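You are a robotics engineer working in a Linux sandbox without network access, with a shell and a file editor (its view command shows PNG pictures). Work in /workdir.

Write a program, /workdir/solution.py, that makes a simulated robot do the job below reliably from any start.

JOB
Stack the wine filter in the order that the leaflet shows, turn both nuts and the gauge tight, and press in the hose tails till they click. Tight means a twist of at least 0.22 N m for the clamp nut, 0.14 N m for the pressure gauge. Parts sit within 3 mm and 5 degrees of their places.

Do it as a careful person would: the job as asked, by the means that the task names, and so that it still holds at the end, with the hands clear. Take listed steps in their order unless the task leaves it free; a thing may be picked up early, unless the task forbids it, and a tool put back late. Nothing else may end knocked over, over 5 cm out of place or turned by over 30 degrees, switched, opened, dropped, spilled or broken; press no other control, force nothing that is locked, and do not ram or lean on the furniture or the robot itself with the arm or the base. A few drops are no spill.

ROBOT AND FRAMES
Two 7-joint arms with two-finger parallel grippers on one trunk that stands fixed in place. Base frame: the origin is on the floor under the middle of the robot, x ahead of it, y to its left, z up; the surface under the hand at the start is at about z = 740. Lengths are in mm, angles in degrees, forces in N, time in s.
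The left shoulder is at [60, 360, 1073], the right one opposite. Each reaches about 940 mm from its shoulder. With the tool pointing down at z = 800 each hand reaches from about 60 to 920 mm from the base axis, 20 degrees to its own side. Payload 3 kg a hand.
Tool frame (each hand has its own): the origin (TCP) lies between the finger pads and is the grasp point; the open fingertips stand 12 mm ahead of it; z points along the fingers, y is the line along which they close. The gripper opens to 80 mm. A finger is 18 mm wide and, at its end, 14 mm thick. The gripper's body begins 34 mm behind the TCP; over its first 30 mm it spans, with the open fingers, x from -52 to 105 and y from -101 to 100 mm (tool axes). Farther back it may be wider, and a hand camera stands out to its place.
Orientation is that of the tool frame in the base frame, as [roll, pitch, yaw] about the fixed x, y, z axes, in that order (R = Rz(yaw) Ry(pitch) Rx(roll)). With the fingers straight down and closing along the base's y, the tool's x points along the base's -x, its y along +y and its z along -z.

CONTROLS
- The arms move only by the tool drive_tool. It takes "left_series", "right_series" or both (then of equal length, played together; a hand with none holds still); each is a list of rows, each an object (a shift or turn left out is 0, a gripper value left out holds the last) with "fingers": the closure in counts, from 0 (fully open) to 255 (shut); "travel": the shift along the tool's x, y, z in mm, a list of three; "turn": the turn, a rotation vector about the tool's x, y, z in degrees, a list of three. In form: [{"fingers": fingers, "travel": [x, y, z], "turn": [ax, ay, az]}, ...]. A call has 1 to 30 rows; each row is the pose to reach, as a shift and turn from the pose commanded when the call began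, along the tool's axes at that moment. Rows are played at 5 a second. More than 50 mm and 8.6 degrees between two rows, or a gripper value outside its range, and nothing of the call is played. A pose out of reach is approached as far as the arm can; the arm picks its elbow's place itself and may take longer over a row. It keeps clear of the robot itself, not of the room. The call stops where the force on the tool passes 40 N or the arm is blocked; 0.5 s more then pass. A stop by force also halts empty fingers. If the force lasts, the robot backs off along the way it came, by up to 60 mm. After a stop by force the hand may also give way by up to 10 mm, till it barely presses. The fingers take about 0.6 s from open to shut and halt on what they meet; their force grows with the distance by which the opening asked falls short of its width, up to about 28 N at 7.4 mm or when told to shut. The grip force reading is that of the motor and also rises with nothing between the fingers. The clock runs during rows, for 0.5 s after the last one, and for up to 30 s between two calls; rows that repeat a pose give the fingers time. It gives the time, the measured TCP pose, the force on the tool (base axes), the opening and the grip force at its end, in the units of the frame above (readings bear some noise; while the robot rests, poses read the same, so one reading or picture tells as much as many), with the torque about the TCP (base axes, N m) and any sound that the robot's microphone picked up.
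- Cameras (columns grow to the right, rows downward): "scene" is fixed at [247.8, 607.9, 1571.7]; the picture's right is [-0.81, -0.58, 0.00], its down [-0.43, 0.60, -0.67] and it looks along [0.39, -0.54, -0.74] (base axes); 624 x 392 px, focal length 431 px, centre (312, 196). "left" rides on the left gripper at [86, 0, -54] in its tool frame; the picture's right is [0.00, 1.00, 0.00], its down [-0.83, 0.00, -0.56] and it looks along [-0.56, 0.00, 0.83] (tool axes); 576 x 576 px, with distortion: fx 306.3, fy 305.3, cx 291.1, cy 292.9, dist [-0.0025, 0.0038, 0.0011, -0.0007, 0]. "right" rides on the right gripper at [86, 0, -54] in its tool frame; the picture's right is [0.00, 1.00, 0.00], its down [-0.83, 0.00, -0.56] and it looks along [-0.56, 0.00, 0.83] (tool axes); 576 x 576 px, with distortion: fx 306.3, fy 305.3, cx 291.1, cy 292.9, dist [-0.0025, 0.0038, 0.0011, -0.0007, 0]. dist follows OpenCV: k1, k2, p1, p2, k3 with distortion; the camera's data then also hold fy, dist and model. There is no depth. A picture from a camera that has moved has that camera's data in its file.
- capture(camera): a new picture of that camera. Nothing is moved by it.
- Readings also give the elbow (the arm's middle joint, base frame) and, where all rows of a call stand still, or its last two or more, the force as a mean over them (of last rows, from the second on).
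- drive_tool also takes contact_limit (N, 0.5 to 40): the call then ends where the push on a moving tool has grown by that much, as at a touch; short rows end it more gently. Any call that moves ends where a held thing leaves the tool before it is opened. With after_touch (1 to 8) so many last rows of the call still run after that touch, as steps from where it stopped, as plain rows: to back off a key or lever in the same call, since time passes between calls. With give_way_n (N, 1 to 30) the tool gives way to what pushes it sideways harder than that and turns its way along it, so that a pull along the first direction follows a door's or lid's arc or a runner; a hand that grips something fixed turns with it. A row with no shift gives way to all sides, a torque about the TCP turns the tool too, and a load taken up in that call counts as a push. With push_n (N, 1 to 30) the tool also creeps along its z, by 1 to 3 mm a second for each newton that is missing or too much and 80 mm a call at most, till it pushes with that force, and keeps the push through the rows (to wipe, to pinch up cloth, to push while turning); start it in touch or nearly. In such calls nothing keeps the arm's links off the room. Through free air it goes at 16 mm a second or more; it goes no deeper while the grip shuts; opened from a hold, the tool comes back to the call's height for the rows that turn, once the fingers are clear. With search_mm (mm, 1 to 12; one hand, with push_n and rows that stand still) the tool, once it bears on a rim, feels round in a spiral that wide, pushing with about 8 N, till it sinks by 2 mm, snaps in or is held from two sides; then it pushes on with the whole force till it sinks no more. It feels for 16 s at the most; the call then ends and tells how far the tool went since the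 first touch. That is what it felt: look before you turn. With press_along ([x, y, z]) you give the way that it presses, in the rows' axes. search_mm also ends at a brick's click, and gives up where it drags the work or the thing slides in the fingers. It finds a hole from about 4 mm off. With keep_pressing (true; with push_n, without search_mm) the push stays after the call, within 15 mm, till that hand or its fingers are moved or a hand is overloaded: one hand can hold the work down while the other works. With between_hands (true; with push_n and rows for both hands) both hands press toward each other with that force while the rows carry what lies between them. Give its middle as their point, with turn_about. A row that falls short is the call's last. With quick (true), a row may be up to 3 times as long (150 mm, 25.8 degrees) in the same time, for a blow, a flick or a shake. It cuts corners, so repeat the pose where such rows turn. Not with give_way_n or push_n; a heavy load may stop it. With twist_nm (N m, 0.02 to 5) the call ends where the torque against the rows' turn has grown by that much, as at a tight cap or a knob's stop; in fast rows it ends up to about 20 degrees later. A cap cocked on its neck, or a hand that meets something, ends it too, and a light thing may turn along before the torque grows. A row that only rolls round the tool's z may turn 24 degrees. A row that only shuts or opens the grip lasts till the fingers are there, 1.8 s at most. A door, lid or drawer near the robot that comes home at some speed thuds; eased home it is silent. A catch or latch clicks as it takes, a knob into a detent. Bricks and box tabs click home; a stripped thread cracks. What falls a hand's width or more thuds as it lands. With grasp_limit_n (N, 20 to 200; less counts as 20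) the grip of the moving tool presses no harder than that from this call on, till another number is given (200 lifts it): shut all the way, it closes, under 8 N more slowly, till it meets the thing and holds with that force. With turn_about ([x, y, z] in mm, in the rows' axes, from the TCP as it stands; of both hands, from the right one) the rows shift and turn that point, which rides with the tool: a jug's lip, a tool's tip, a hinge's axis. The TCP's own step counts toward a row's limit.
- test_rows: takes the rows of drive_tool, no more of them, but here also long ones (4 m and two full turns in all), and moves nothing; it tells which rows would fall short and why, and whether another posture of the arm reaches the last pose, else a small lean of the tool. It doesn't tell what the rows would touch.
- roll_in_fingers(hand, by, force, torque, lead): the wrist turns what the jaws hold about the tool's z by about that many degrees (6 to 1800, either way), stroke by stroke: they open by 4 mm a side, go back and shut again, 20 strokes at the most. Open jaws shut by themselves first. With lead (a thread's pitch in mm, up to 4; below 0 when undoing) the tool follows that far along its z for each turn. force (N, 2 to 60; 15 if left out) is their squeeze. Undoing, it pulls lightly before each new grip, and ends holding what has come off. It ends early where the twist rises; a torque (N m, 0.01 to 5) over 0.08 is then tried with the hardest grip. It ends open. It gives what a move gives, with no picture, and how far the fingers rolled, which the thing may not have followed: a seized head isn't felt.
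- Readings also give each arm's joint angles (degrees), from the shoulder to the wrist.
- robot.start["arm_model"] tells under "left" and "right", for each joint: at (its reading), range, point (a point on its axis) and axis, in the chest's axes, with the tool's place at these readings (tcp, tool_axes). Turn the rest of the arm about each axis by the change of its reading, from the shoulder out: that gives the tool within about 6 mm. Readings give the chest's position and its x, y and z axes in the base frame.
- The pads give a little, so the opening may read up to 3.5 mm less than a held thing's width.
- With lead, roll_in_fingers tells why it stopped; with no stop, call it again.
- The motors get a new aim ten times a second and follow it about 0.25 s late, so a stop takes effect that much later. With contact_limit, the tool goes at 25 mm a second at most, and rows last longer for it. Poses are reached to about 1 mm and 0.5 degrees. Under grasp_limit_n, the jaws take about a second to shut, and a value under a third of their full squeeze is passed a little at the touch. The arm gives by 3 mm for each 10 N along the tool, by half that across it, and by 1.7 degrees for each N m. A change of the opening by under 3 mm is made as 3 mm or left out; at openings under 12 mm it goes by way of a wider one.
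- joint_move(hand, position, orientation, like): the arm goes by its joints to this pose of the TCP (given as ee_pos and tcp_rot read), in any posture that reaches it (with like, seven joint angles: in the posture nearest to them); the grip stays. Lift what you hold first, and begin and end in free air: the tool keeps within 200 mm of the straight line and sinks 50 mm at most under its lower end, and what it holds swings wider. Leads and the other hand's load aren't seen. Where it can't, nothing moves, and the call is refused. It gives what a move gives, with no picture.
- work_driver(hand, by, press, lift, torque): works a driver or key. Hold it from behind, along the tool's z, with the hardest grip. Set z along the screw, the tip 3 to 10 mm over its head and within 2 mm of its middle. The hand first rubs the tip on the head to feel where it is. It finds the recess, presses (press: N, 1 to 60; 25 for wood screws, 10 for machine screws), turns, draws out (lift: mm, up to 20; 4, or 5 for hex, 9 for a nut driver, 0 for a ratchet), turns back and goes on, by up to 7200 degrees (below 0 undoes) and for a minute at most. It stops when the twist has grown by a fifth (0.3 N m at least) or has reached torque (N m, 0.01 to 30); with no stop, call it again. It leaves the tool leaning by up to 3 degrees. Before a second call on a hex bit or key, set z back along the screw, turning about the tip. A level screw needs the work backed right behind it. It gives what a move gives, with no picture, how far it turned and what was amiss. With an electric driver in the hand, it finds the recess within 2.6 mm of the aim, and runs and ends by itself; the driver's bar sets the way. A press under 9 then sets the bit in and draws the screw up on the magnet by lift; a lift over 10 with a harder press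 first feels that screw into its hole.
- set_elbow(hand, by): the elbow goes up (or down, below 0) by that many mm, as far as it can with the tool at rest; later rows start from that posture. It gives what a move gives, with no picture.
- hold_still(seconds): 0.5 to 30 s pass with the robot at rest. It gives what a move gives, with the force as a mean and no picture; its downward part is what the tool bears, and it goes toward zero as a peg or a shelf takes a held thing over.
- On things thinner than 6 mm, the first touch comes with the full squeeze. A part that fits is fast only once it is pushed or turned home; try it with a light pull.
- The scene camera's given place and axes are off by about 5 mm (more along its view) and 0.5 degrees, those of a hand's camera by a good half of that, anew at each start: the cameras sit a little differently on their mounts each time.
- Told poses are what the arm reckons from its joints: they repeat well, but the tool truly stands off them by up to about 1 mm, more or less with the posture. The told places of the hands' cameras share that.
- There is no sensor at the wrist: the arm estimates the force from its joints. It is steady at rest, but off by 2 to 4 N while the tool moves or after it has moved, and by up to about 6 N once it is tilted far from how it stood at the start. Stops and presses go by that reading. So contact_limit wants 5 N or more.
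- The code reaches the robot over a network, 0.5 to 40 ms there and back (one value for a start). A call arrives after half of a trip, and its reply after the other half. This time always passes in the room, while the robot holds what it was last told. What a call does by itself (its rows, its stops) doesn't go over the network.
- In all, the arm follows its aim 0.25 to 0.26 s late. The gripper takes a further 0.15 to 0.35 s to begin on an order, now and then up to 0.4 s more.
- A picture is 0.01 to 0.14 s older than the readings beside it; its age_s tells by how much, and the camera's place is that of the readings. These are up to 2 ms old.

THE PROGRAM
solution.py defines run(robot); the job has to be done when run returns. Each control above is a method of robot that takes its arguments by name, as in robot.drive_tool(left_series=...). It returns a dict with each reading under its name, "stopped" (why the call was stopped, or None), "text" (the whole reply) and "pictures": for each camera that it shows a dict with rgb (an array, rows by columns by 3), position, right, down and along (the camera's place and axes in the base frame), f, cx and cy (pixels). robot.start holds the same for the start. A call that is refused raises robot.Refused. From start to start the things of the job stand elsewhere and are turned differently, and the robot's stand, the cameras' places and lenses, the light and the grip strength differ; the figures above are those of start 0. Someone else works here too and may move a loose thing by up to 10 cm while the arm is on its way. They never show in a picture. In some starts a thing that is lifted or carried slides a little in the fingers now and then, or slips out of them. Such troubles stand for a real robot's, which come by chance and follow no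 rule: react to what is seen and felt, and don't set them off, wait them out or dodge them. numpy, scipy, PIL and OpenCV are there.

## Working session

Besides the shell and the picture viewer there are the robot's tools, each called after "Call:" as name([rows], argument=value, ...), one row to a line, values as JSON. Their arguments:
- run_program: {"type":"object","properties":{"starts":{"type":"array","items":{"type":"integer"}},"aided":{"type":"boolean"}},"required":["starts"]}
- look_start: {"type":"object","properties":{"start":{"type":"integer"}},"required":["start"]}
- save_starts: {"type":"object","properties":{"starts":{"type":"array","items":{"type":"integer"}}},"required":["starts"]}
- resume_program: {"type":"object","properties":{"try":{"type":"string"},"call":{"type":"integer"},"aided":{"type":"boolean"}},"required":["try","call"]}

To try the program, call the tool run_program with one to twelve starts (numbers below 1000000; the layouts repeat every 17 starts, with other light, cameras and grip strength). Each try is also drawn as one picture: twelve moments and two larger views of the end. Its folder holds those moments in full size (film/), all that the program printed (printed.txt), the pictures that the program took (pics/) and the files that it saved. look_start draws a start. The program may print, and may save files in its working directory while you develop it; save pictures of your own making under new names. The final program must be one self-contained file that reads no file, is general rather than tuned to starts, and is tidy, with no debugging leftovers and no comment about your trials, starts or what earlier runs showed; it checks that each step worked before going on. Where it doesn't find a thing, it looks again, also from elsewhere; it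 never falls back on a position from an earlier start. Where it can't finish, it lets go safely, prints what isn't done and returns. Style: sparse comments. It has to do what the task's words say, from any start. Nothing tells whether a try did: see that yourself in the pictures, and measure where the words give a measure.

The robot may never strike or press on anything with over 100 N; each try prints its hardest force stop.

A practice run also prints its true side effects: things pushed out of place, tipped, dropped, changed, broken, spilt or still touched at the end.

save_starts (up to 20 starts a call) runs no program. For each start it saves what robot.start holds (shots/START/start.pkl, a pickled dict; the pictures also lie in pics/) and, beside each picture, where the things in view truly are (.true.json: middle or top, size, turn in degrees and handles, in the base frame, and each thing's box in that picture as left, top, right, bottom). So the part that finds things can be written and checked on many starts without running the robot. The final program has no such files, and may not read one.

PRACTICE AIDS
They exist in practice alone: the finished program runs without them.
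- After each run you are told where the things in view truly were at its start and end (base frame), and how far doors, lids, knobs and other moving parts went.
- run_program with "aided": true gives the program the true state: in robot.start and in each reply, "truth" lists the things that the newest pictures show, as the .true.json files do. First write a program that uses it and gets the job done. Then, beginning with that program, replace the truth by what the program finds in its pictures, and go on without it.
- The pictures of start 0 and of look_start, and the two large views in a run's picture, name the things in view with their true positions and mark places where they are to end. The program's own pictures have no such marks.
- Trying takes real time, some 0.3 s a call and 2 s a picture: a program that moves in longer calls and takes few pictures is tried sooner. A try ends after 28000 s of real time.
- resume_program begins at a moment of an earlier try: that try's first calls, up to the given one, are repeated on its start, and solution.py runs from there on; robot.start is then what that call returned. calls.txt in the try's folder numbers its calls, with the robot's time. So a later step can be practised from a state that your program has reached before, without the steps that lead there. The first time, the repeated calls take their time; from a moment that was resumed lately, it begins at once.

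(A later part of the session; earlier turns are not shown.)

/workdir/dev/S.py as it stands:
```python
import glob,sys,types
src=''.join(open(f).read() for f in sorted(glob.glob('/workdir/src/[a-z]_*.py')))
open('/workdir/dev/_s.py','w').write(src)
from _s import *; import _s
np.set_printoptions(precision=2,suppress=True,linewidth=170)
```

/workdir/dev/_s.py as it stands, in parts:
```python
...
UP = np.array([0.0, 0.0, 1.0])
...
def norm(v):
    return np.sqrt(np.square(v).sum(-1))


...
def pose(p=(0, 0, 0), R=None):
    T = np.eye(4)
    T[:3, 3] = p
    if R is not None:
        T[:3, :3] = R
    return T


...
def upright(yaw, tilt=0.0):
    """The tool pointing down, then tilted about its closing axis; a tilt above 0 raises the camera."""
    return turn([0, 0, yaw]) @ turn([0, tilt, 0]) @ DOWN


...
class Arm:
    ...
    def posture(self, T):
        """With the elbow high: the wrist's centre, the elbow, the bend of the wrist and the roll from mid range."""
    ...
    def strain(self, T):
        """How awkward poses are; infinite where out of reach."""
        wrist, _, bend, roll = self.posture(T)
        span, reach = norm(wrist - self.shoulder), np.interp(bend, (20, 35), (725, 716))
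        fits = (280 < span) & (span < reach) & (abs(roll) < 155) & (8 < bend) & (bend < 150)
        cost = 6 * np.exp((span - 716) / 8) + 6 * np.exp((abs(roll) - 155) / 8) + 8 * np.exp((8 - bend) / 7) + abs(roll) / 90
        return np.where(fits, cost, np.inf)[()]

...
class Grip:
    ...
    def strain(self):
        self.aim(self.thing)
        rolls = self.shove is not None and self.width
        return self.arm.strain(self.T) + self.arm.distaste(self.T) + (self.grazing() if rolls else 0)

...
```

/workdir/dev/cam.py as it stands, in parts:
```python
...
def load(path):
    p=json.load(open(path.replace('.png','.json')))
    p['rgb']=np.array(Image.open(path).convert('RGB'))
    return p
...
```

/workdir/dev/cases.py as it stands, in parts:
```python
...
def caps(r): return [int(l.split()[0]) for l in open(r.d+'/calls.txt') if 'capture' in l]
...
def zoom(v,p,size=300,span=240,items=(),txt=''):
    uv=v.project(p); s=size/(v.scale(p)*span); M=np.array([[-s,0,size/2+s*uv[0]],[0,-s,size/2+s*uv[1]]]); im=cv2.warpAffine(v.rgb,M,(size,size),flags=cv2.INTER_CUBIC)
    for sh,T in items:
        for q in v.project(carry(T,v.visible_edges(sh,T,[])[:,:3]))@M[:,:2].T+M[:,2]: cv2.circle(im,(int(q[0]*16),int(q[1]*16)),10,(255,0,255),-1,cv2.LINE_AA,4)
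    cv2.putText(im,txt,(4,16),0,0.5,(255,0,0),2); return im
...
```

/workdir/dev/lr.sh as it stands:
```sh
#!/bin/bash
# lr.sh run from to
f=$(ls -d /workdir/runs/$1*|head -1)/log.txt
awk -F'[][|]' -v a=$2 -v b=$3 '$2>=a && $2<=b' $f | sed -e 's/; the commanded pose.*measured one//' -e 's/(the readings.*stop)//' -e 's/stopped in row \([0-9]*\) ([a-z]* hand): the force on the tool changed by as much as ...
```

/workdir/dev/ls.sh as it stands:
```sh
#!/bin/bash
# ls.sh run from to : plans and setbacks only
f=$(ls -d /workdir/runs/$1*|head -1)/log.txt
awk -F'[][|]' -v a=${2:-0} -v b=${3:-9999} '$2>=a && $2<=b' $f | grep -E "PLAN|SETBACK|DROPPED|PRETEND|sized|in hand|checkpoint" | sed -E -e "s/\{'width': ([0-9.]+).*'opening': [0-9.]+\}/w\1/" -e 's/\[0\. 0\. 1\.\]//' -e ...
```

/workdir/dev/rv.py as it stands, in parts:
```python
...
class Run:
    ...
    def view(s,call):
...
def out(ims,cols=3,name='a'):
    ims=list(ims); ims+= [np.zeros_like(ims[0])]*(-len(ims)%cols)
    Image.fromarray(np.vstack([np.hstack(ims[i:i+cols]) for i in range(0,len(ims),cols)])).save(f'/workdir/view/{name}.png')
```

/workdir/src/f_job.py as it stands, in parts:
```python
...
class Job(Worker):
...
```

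```bash
cd /workdir; echo 231; dev/ls.sh 033_start231 540 640 150| grep -v "in hand"; dev/ls.sh 033_start231 200 290 150 | grep -v "in hand"|tail -8; echo 239; dev/ls.sh 033_start239 100 260 150 | grep -v "in hand"| tail -22;  echo 236; dev/ls.sh 033_start236 380 520 150| grep -v "in hand"
```

```text
231
[545|887] DROPPED head plate [508 41 955]y-57.8l[2 3]
[545|887] SETBACK test drop of the head plate
[557|907] PLAN head plate 10 right [505 62 774]y-0.0l[0. 0.] w23 None [612 -0 857]y22.4l[-0 1] 
[564|923] sized head plate [505 63 766. ] slope 11 [0 0]
[568|929] SETBACK the fingers missed the head plate
[585|963] PLAN head plate 11 left [506 69. 775]y-60.0l[0. 0.] w23 None [613 0 857]y-37.9l[-2 -2] 
[592|983] sized head plate [505 68 766] slope 12 [0 0]
[596|988] SETBACK the fingers missed the head plate
[610|1004] PLAN head plate 10 right [489 59 774]y-150.0l[0. 0.] w23 None [613 -0 857]y51.4l[ 0 -0] 
[614|1014] PLAN head plate 12 left [489 59 774]y15.0l[0. 0.] w23 None [613 -0 857]y36.4l[-1 1] 
[620|1024] sized head plate [489 58 764] slope 0 [0 0]
[624|1028] SETBACK the fingers missed the head plate
[638|1044] PLAN head plate 13 left [489 58 772]y-150.0l[0. 0.] w23 None [612 -1 857 ]y51.5l[ 1 -1] 
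[240|406] PLAN black disc 11 right [ 550 -404 764. ]y-0.0l[0. 0.] w47 None [613 -0 815]y45.1l[-0. 0] 
[246|416] sized black disc [ 551 -405 758] slope 0 [0 0]
[254|427] DROPPED black disc [535 110 954. ]y-0.2l[ 2 -1]
[254|427] SETBACK test drop of the black disc
[266|450] PLAN black disc 5 right [536 109 753 ]y105.0l[0. 0.] w47 None [613 -0 821]y45.0l[ 0 -0] 
[272|460] sized black disc [535 110 749] slope 19 [0 0]
[279|468] SETBACK the black disc can't be put on in this grip
[283|475] SETBACK the right arm was stopped: stopped in row 5 (right hand): the force on the tool passed its limit at 40 N (the readings are from afte
239
[105|193] PLAN blue plate 8 right [404 271 754 ]y66.7l[0. 0.] w58 None [612 199 786]y74.8l[-0 -0] 
[112|207] sized blue plate [404 271 747] slope 0 [0 0]
[117|213] SETBACK the right arm was stopped: stopped in row 7 (right hand): the held thing left the tool
[130|246] PLAN blue plate 8 right [406 270 754 ]y66.8l[0. 0.] w58 None [613 200 786 ]y74.9l[-0 -0] 
[137|259] sized blue plate [407 271 747] slope 0 [0 0]
[157|285] checkpoint 157 2
[158|286] PLAN white disc 11 left [ 614 -100 764. ]y-75.0l[0. 0.] w47 None [613 199 800]y-44.9l[-0 0] 
[165|301] sized white disc [ 614 -100 758] slope 0 [0 0 ]
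[185|322] checkpoint 185 3
[186|323] PLAN yellow plate 10 left [681 350 754 ]y9.2l[0. 0.] w58 None [613 199 801]y-74.9l[-0 -0] 
[192|329] sized yellow plate [681 350 747] slope 0 [0 0]
[199|339] DROPPED yellow plate [569 86 955]y9.0l[-3 3]
[199|339] SETBACK test drop of the yellow plate
[211|368] PLAN yellow plate 155 right [565 62 763 ]y90.0l[0. 0.] w0 [40. 0. 0.] [605 62 763 ]y90.0l[0. 0.] 
[221|422] PLAN yellow plate 155 right [605 63 763 ]y90.0l[0. 0.] w0 [-40. 0. 0.] [565 63 763 ]y90.0l[0. 0.] 
[229|470] PLAN yellow plate 155 right [565 63 763 ]y90.0l[0. 0.] w0 [40. 0. 0.] [605 63 763 ]y90.0l[0. 0.] 
[237|514] PLAN yellow plate 155 right [605 64 763 ]y45.0l[0. 0.] w0 [-40. 0. 0.] [565 64 763 ]y45.0l[0. 0.] 
[246|560] PLAN yellow plate 155 right [565 64 763 ]y45.0l[0. 0.] w0 [40. 0. 0.] [605 64 763 ]y45.0l[0. 0.] 
[254|604] SETBACK the arms can't reach the yellow plate
236
[385|629] DROPPED brown disc [574 92 954]y-90.2l[0 3 ]
[385|629] SETBACK test drop of the brown disc
[397|648] PLAN brown disc 12 right [574 91 754]y90.0l[10. -0.] w47 None [612 200 853]y52.4l[ 7 -6] 
[402|657] SETBACK the brown disc doesn't lie as expected
[409|668] PLAN brown disc 158 left [573 91 774]y-90.0l[20. -0.] w0 [-67 -18 0. ] [506 72 774]y-90.0l[20. -0.] 
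[419|710] PLAN brown disc 158 left [570 90 775]y-90.0l[20. -0.] w0 [-67 -18 0. ] [502 72 775]y-90.0l[20. -0.] 
[428|748] PLAN brown disc 5 left [527 74 753 ]y-90.0l[0. 0.] w47 None [612 199 852]y-45.0l[-0 -0] 
[434|760] sized brown disc [527 73 742] slope 1 [0 0]
[491|825] SETBACK the brown disc doesn't go home
```

```bash
cd /workdir/dev; cat > t11.py <<'E'
from cases import *
ims=[]
for name,p,cs in (('033_start231',(505,63,765),(553,564,592,620)),('033_start231',(535,110,750),(262,272,279)),('033_start239',(585,63,750),(210,)),('033_start236',(574,91,754),(402,417,)),('033_start236',(613,200,830),(460,492))):
    r=Run(name); p=np.array(p,float); cc=caps(r)
    for c in cs:
        c=min(cc,key=lambda k:abs(k-c)); v=r.view(c); ims.append(zoom(v,p,330,260 if name[-1]=='9' else 190,txt=f'{name[-3:]} {c}'))
out(ims,4)
E
python t11.py; cd ..; dev/lr.sh 033_start231 276 284 210;  dev/lr.sh 033_start231 564 568 150;  dev/lr.sh 033_start236 413 418 170
```

```text
[276|465] . r drive 1 118 [535.1 112.1 753.3]y104.9l[-0.15 0.17] F [ 0.2 -0.2 1.9] w 45.50 18.50 q [ 27 51 20 95 -25 39 -45] 
[277|465] . r test_ 14 [535.1 112.1 753.3]y104.9l[-0.15 0.17] F [ 0.2 -0.2 1.9] w 45.50 18.50 q [ 27 51 20 95 -25 39 -45] {'every row is in reach': ''}
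[278|468] . r drive 16 [613.6 -0.1 955.2]y45.4l[ 0.07 -0.07] F [-0.8 -0.6 -0.1] w 45.50 17.80 q [ 19 27 16 100 -9 54 -7] 
[279|468] in hand [-2.65 0.01 -0.72] [-2.16 5.01 9.13] 0.64 0.27
[279|468] base [613.14 -0.32 739.6 ]r[-0.01 0.01 0.01] moved [-0.02 -0.28 -0.17] [0.78] 204.90
[279|468] SETBACK the black disc can't be put on in this grip
[280|468] . r test_ 11 [613.6 -0.1 955.2]y45.4l[ 0.07 -0.07] F [-0.8 -0.6 -0.1] w 45.50 17.80 q [ 19 27 16 100 -9 54 -7] {'every row is in reach': ''}
[281|473] . r drive 14 [400.4 120.5 795.4]y45.5l[ 0.07 -0.07] F [-0.7 0.3 1.5] w 45.50 18.30 q [ 37 34 17 118 -18 31 22] 
[282|473] in hand [ 0.21 0.04 -0.15] [-0.12 0.02 0.46] 0.72 0.72
[283|475] . r drive 5 [397.6 118.5 757.6]y44.9l[ 11.76 -18.96] F [-0.1 -1.4 1.2] w 45.50 18.30 q [ 69 39 -19 125 -41 -4 53] stopped in row 5 (right hand): the force on the tool passed its limit at 40 N 
[283|475] SETBACK the right arm was stopped: stopped in row 5 (right hand): the force on the tool passed its limit at 40 N 
[284|476] . r drive 5 [397.5 118.4 955.1]y44.8l[ 11.65 -19.05] F [-0.5 -1.5 0.6] w 45.50 18.00 q [ 54 9 0 132 -26 20 32] 
[564|923] sized head plate [505.59 63.44 766. ] slope 11.95 [0.52 0.53]
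[564|923] laid [505.59 63.44 766. ] [0.52 0.53]
[565|924] . r drive 2 [502.5 63.4 802.7]y-0.1l[-0. -0.1] F [ 0.4 -1. 2.2] w 41.60 0.10 q [-94 -46 136 110 47 44 15] 
[566|926] . r drive 3 {'contact_limit': 8} [502.3 63.8 781.2]y-0.1l[-0. -0.2] F [ 0.2 -1.4 6.3] w 41.60 0.10 q [-95 -49 138 109 49 42 14] 
[567|927] . r drive 1 255 [502.5 63.9 781. ]y0.2l[ 0. -0.1] F [ 0.1 -1.8 6.9] w 0.00 23.70 q [-95 -49 138 109 49 42 14] 
[568|929] . r drive 1 122 [502.2 63.8 781.2]y0.2l[0. 0.] F [ 1.1 -0.5 1.1] w 41.60 0.10 q [-95 -49 138 109 49 42 14] 
[568|929] SETBACK the fingers missed the head plate
[413|695] . l drive 17 255 [575.4 91.6 889.6]y-89.7l[19.8 0.21] F [-1.2 1.9 0.4] w 0.00 30.50 q [ 9 27 24 110 -32 60 -37] 
[415|700] . l drive 4 255 [573.3 91.1 815.8]y-90.2l[20.2 0.13] F [-0.9 0.8 -0.7] w 0.00 30.50 q [ 12 35 21 110 -37 54 -33] 
[416|707] . l drive 30 {'contact_limit': 7} [573.6 91.2 769.7]y-90.2l[20.2 0.13] F [-1.6 1.2 2.3] w 0.00 30.60 q [ 13 41 19 108 -40 51 -31] TOUCH 30; the commanded pose n
[417|709] . l drive 16 {'push_n': 7} [563.2 88.6 768.4]y-90.3l[20.2 -0.11] F [-2.4 0. 0.7] w 0.10 0.90 q [ 14 40 19 110 -40 50 -30] stopped in row 5 (left hand): the forc
[418|710] . l drive 5 [563.7 89.1 883.9]y-90.2l[20.2 -0.07] F [-0.7 1.2 0.2] w 0.00 0.10 q [ 10 26 24 112 -32 59 -37] 
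```

View /workdir/view/a.png

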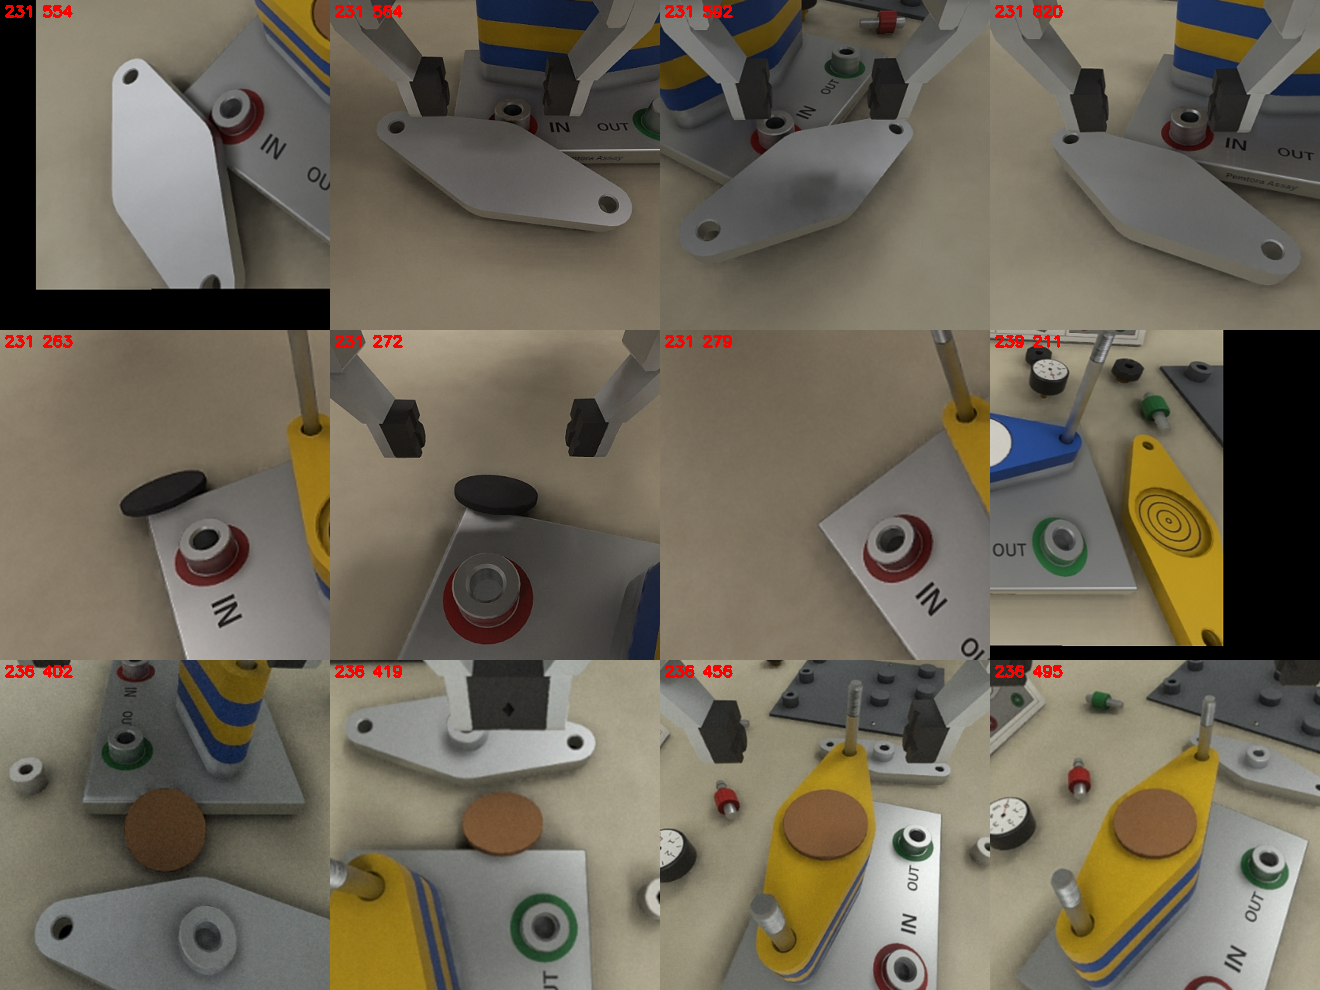

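```bash
cd /workdir; dev/ls.sh 033_start236 300 385 150; grep -E "^\[417\|" runs/033_start236*/log.txt | sed 's/.*stopped/stopped/' | cut -c1-300; grep -h "push_n': 7" runs/033_*/log.txt | sed -E 's/.*w [0-9.]+ [0-9.]+ q \[[^]]*\]//' | cut -c1-110 | sed -E 's/row [0-9]+/row N/' | sort | uniq -c; dev/ls.sh 033_start234 250 380 150 | grep -v "in hand" | head -14;  dev/ls.sh 033_start235 190 330 150 | grep -v "in hand" | head -14
```

```text
[300|507] sized brown disc [ 613 -170 758] slope 0 [0 0]
[307|516] in hand [-0 -0. -0] [ 0 -0 0] 0 0.70
[309|518] in hand [ 0 -0 -0] [ 0 -0 0. ] 0 0.72
[319|528] checkpoint 319 7
[320|529] PRETEND face down yellow plate
[320|529] PLAN yellow plate 96 left [469 614 756]y-68.2l[41 16] w33 None [400. 33 866]y-90.0l[-69. -0.] stopover [400. 6 810]r[ 51 51 -79. ]
[326|537] sized yellow plate [446 672 747] slope 177 [0 0]
[331|548] SETBACK the left arm was stopped: stopped in row 28 (left hand): the held thing left the tool
[344|574] PLAN yellow plate 11 right [390 37 754]y-130.3l[-7 6] w58 None [613 200 831]y74.8l[ 9 -2] 
[348|578] PLAN yellow plate 12 left [390 37 754 ]y-99.9l[0. 0.] w58 None [613 200 831 ]y-74.9l[0. 0.] 
[354|587] sized yellow plate [390 37 747] slope 0 [0 0]
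[360|594] in hand [-0 -0 -1] [-0 0 -0] 0 0.34
[362|598] in hand [ 0 -0 -0] [ 0 0 -0] 0 0.34
[370|611] checkpoint 370 8
[371|612] PLAN brown disc 9 left [552 -66 764. ]y-90.0l[0. 0.] w47 None [612 200 845]y-45.0l[-0 0] 
[377|619] sized brown disc [551 -65 758] slope 0 [0 0]
[385|629] DROPPED brown disc [574 92 954]y-90.2l[0 3 ]
[385|629] SETBACK test drop of the brown disc
stopped in row 5 (left hand): the force on the tool passed its limit at 40 N (the readings are from after the stop); the commanded pose is now the measured one 
    105   
      1  stopped in row N (left hand): the force on the tool passed its limit at 40 N (the readings are from after th
      9  stopped in row N (left hand): the force on the tool passed its limit at 40 N (the readings are from after the
      2  stopped in row N (right hand): the force on the tool passed its limit at 40 N (the readings are from after th
[251|507] sized black disc [ 551 -305 758] slope 0 [0 0]
[259|519] DROPPED black disc [595 210 955]y30.0l[0 1]
[259|519] SETBACK test drop of the black disc
[271|540] PLAN black disc 156 right [551 225 774. ]y90.0l[0. 0.] w0 [-18 67 0. ] [533 293 774. ]y90.0l[0. 0.] 
[275|552] PLAN black disc 157 right [551 225 774. ]y180.0l[0. 0.] w0 [-18 67 0. ] [533 293 774. ]y180.0l[0. 0.] 
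[278|564] PLAN black disc 158 right [551 225 774. ]y-15.0l[0. 0.] w0 [-18 67 0. ] [533 293 774. ]y-15.0l[0. 0.] 
[281|573] PLAN black disc 158 left [551 225 774. ]y-60.0l[0. 0.] w0 [-18 67 0. ] [533 293 774. ]y-60.0l[0. 0.] 
[290|602] PLAN black disc 159 left [538 281 773]y-60.0l[8 5. ] w0 [-18 67 0. ] [520 349 773]y-60.0l[8 5. ] 
[299|635] SETBACK the arms can't reach the black disc
[306|648] PLAN black disc 158 left [525 344 775]y-45.0l[7 7] w0 [-18 67 0. ] [507 412 775]y-45.0l[7 7] 
[315|676] PLAN black disc 157 left [513 389 773]y-30.0l[5. 8] w0 [-67 -18 0. ] [445 371 773]y-30.0l[5. 8] 
[324|699] PLAN black disc 157 left [493 385. 771]y-30.0l[5. 8] w0 [-67 -18 0. ] [426 366 771]y-30.0l[5. 8] 
[333|721] PLAN black disc 157 left [479 383 770]y-15.0l[2 9] w0 [-60 -35. 0. ] [418 348 770]y-15.0l[2 9] 
[342|743] PLAN black disc 10 left [462 376 754]y-75.0l[9 2] w47 None [612 99 823]y-52.6l[7 6] 
[195|318] PLAN black disc inf [569 77 740. ]r[ 0. 0. -0] 
[195|318] SETBACK there is no way to get at the black disc
[208|351] PLAN black disc inf [569 77 740. ]r[0. 0. 0.] 
[208|351] SETBACK there is no way to get at the black disc
[220|389] PLAN black disc inf [569 76 740. ]r[0. 0. 0.] 
[220|389] SETBACK there is no way to get at the black disc
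[232|429] PLAN black disc 156 right [569 79 775]y90.0l[0. 0.] w0 [-67 18 0. ] [501 97 775]y90.0l[0. 0.] 
[243|472] PLAN black disc 158 right [554 83 771]y90.0l[0. 0.] w0 [-70. 0. 0.] [484 83 771]y90.0l[0. 0.] 
[252|513] PLAN black disc 158 right [556 83 770]y90.0l[0. 0.] w0 [-70. 0. 0.] [486 83 770]y90.0l[0. 0.] 
[260|554] PLAN black disc 157 right [548 83 769]y90.0l[0. 0.] w0 [-70. 0. 0.] [478 83 769]y90.0l[0. 0.] 
[269|596] PLAN black disc 4 right [509 78 753 ]y75.0l[0. 0.] w47 None [613 199 822]y45.0l[ 0 -0] 
[275|608] sized black disc [509 79 741] slope 1 [0 0]
[295|629] checkpoint 295 5
[296|630] PRETEND face down blue plate
```

```bash
cd /workdir/dev; grep -h "'every row\|would fall short" ../runs/033_start237*/log.txt | head -0; python - <<'E'
import pickle,glob
s=pickle.load(open(glob.glob('/workdir/shots/*/start.pkl')[0],'rb'))
for side in ('left','right'): print(side,[j['range'] for j in s['arm_model'][side]['joints']] if 'joints' in s['arm_model'][side] else s['arm_model'][side])
E
cat > t12.py <<'E'
from S import *
class R: start={}
j=Job(R)
for A,B in (j.arms,j.arms[::-1]):
  for P in ((450,0,1000),(500,0,1000),(450,-100,1000),(450,100,1000)):
    P=np.array(P,float)*(1,A.sign,1); print(A.side,P)
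    for yaw in (-50,-70,-90,-110,-130):
        T=pose(P,upright(yaw*A.sign,-90)); w,e,bend,roll=A.posture(T)
        print('   ',yaw,round(float(A.strain(T)),1),'span',round(norm(w-A.shoulder)),'bend',round(bend),'roll',round(roll),'| B',[(round(float(B.strain(pose(P+55*UP,upright(yaw*A.sign+d)))),1),round(B.posture(pose(P+55*UP,upright(yaw*A.sign+d)))[3])) for d in (90,-90)])
E
python t12.py
```

```text
left {'at': [20.32, 0.96, 5.79, 117.37, -0.1, 61.69, 26.28], 'range': [[-164.0, 164.0], [-99.0, 99.0], [-164.0, 164.0], [6.0, 174.0], [-164.0, 164.0], [-33.0, 179.0], [-209.0, 119.0]], 'point': [[60.0, 360.0, 0.0], [60.0, 360.0, 0.0], [65.0, 358.2, 316.0], [139.0, 321.9, 314.6], [477.6, 155.7, 205.0], [477.6, 155.7, 205.0], [556.6, 116.9, 97.9]], 'axis': [[0.0, 0.0, -1.0], [0.3472, 0.9378, 0.0], [-0.0157, 0.0058, -0.9999], [0.4401, 0.898, -0.0017], [-0.7901, 0.3881, 0.4746], [0.4408, 0.8976, -0.0002], [0.0004, 0.0, 1.0]], 'slides': [False, False, False, False, False, False, False], 'tcp': [556.5, 116.9, -2.1], 'tool_axes': [[-1.0, -0.0023, 0.0004], [-0.0023, 1.0, 0.0], [-0.0004, 0.0, -1.0]]}
right {'at': [5.69, -13.57, 6.77, 145.63, 2.16, 47.88, 10.88], 'range': [[-164.0, 164.0], [-99.0, 99.0], [-164.0, 164.0], [6.0, 174.0], [-164.0, 164.0], [-33.0, 179.0], [-209.0, 119.0]], 'point': [[60.0, -360.0, 0.0], [60.0, -360.0, 0.0], [-13.8, -367.4, 307.2], [64.5, -349.8, 326.4], [397.9, -282.8, 130.0], [397.9, -282.8, 130.0], [484.3, -266.2, 23.0]], 'axis': [[0.0, 0.0, 1.0], [-0.0992, 0.9951, 0.0], [-0.2335, -0.0233, 0.9721], [-0.2126, 0.9768, -0.0277], [0.7284, 0.1395, -0.6708], [-0.1879, 0.9822, 0.0003], [-0.0001, 0.0003, -1.0]], 'slides': [False, False, False, False, False, False, False], 'tcp': [484.3, -266.2, -77.0], 'tool_axes': [[-1.0, 0.001, 0.0001], [0.001, 1.0, 0.0003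], [-0.0001, 0.0003, -1.0]]}
left [ 450.    0. 1000.]
    -50 1.7 span 325 bend 63 roll -130 | B [(0.5, -48), (1.8, 132)]
    -70 1.3 span 341 bend 69 roll -116 | B [(0.8, -68), (1.3, 112)]
    -90 1.2 span 381 bend 79 roll -107 | B [(1.0, -88), (1.0, 92)]
    -110 1.1 span 441 bend 90 roll -102 | B [(1.2, -108), (0.8, 72)]
    -130 1.1 span 511 bend 103 roll -98 | B [(1.6, -128), (0.6, 52)]
left [ 500.    0. 1000.]
    -50 1.6 span 364 bend 62 roll -127 | B [(0.5, -44), (2.1, 136)]
    -70 1.3 span 382 bend 69 roll -114 | B [(0.7, -64), (1.3, 116)]
    -90 1.2 span 424 bend 79 roll -104 | B [(0.9, -84), (1.1, 96)]
    -110 1.1 span 485 bend 91 roll -98 | B [(1.2, -104), (0.8, 76)]
    -130 1.1 span 554 bend 105 roll -94 | B [(1.5, -124), (0.6, 56)]
left [ 450. -100. 1000.]
    -50 2.0 span 396 bend 59 roll -135 | B [(0.4, -39), (2.7, 141)]
    -70 1.4 span 404 bend 63 roll -119 | B [(0.7, -59), (1.4, 121)]
    -90 1.2 span 431 bend 72 roll -107 | B [(0.9, -79), (1.1, 101)]
    -110 1.1 span 481 bend 84 roll -99 | B [(1.1, -99), (0.9, 81)]
    -130 1.0 span 547 bend 97 roll -94 | B [(1.4, -119), (0.7, 61)]
left [ 450.  100. 1000.]
    -50 inf span 269 bend 67 roll -123 | B [(0.6, -55), (1.5, 125)]
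    -70 1.3 span 299 bend 76 roll -113 | B [(0.8, -75), (1.2, 105)]
    -90 1.2 span 353 bend 86 roll -107 | B [(1.1, -95), (1.0, 85)]
    -110 1.2 span 421 bend 97 roll -104 | B [(1.3, -115), (0.7, 65)]
    -130 1.1 span 491 bend 108 roll -102 | B [(2.0, -135), (0.5, 45)]
right [ 450.   -0. 1000.]
    -50 1.7 span 325 bend 63 roll 130 | B [(1.8, -132), (0.5, 48)]
    -70 1.3 span 341 bend 69 roll 116 | B [(1.3, -112), (0.8, 68)]
    -90 1.2 span 381 bend 79 roll 107 | B [(1.0, -92), (1.0, 88)]
    -110 1.1 span 441 bend 90 roll 102 | B [(0.8, -72), (1.2, 108)]
    -130 1.1 span 511 bend 103 roll 98 | B [(0.6, -52), (1.6, 128)]
right [ 500.   -0. 1000.]
    -50 1.6 span 364 bend 62 roll 127 | B [(2.1, -136), (0.5, 44)]
    -70 1.3 span 382 bend 69 roll 114 | B [(1.3, -116), (0.7, 64)]
    -90 1.2 span 424 bend 79 roll 104 | B [(1.1, -96), (0.9, 84)]
    -110 1.1 span 485 bend 91 roll 98 | B [(0.8, -76), (1.2, 104)]
    -130 1.1 span 554 bend 105 roll 94 | B [(0.6, -56), (1.5, 124)]
right [ 450.  100. 1000.]
    -50 2.0 span 396 bend 59 roll 135 | B [(2.7, -141), (0.4, 39)]
    -70 1.4 span 404 bend 63 roll 119 | B [(1.4, -121), (0.7, 59)]
    -90 1.2 span 431 bend 72 roll 107 | B [(1.1, -101), (0.9, 79)]
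    -110 1.1 span 481 bend 84 roll 99 | B [(0.9, -81), (1.1, 99)]
    -130 1.0 span 547 bend 97 roll 94 | B [(0.7, -61), (1.4, 119)]
right [ 450. -100. 1000.]
    -50 inf span 269 bend 67 roll 123 | B [(1.5, -125), (0.6, 55)]
    -70 1.3 span 299 bend 76 roll 113 | B [(1.2, -105), (0.8, 75)]
    -90 1.2 span 353 bend 86 roll 107 | B [(1.0, -85), (1.1, 95)]
    -110 1.2 span 421 bend 97 roll 104 | B [(0.7, -65), (1.3, 115)]
    -130 1.1 span 491 bend 108 roll 102 | B [(0.5, -45), (2.0, 135)]
```

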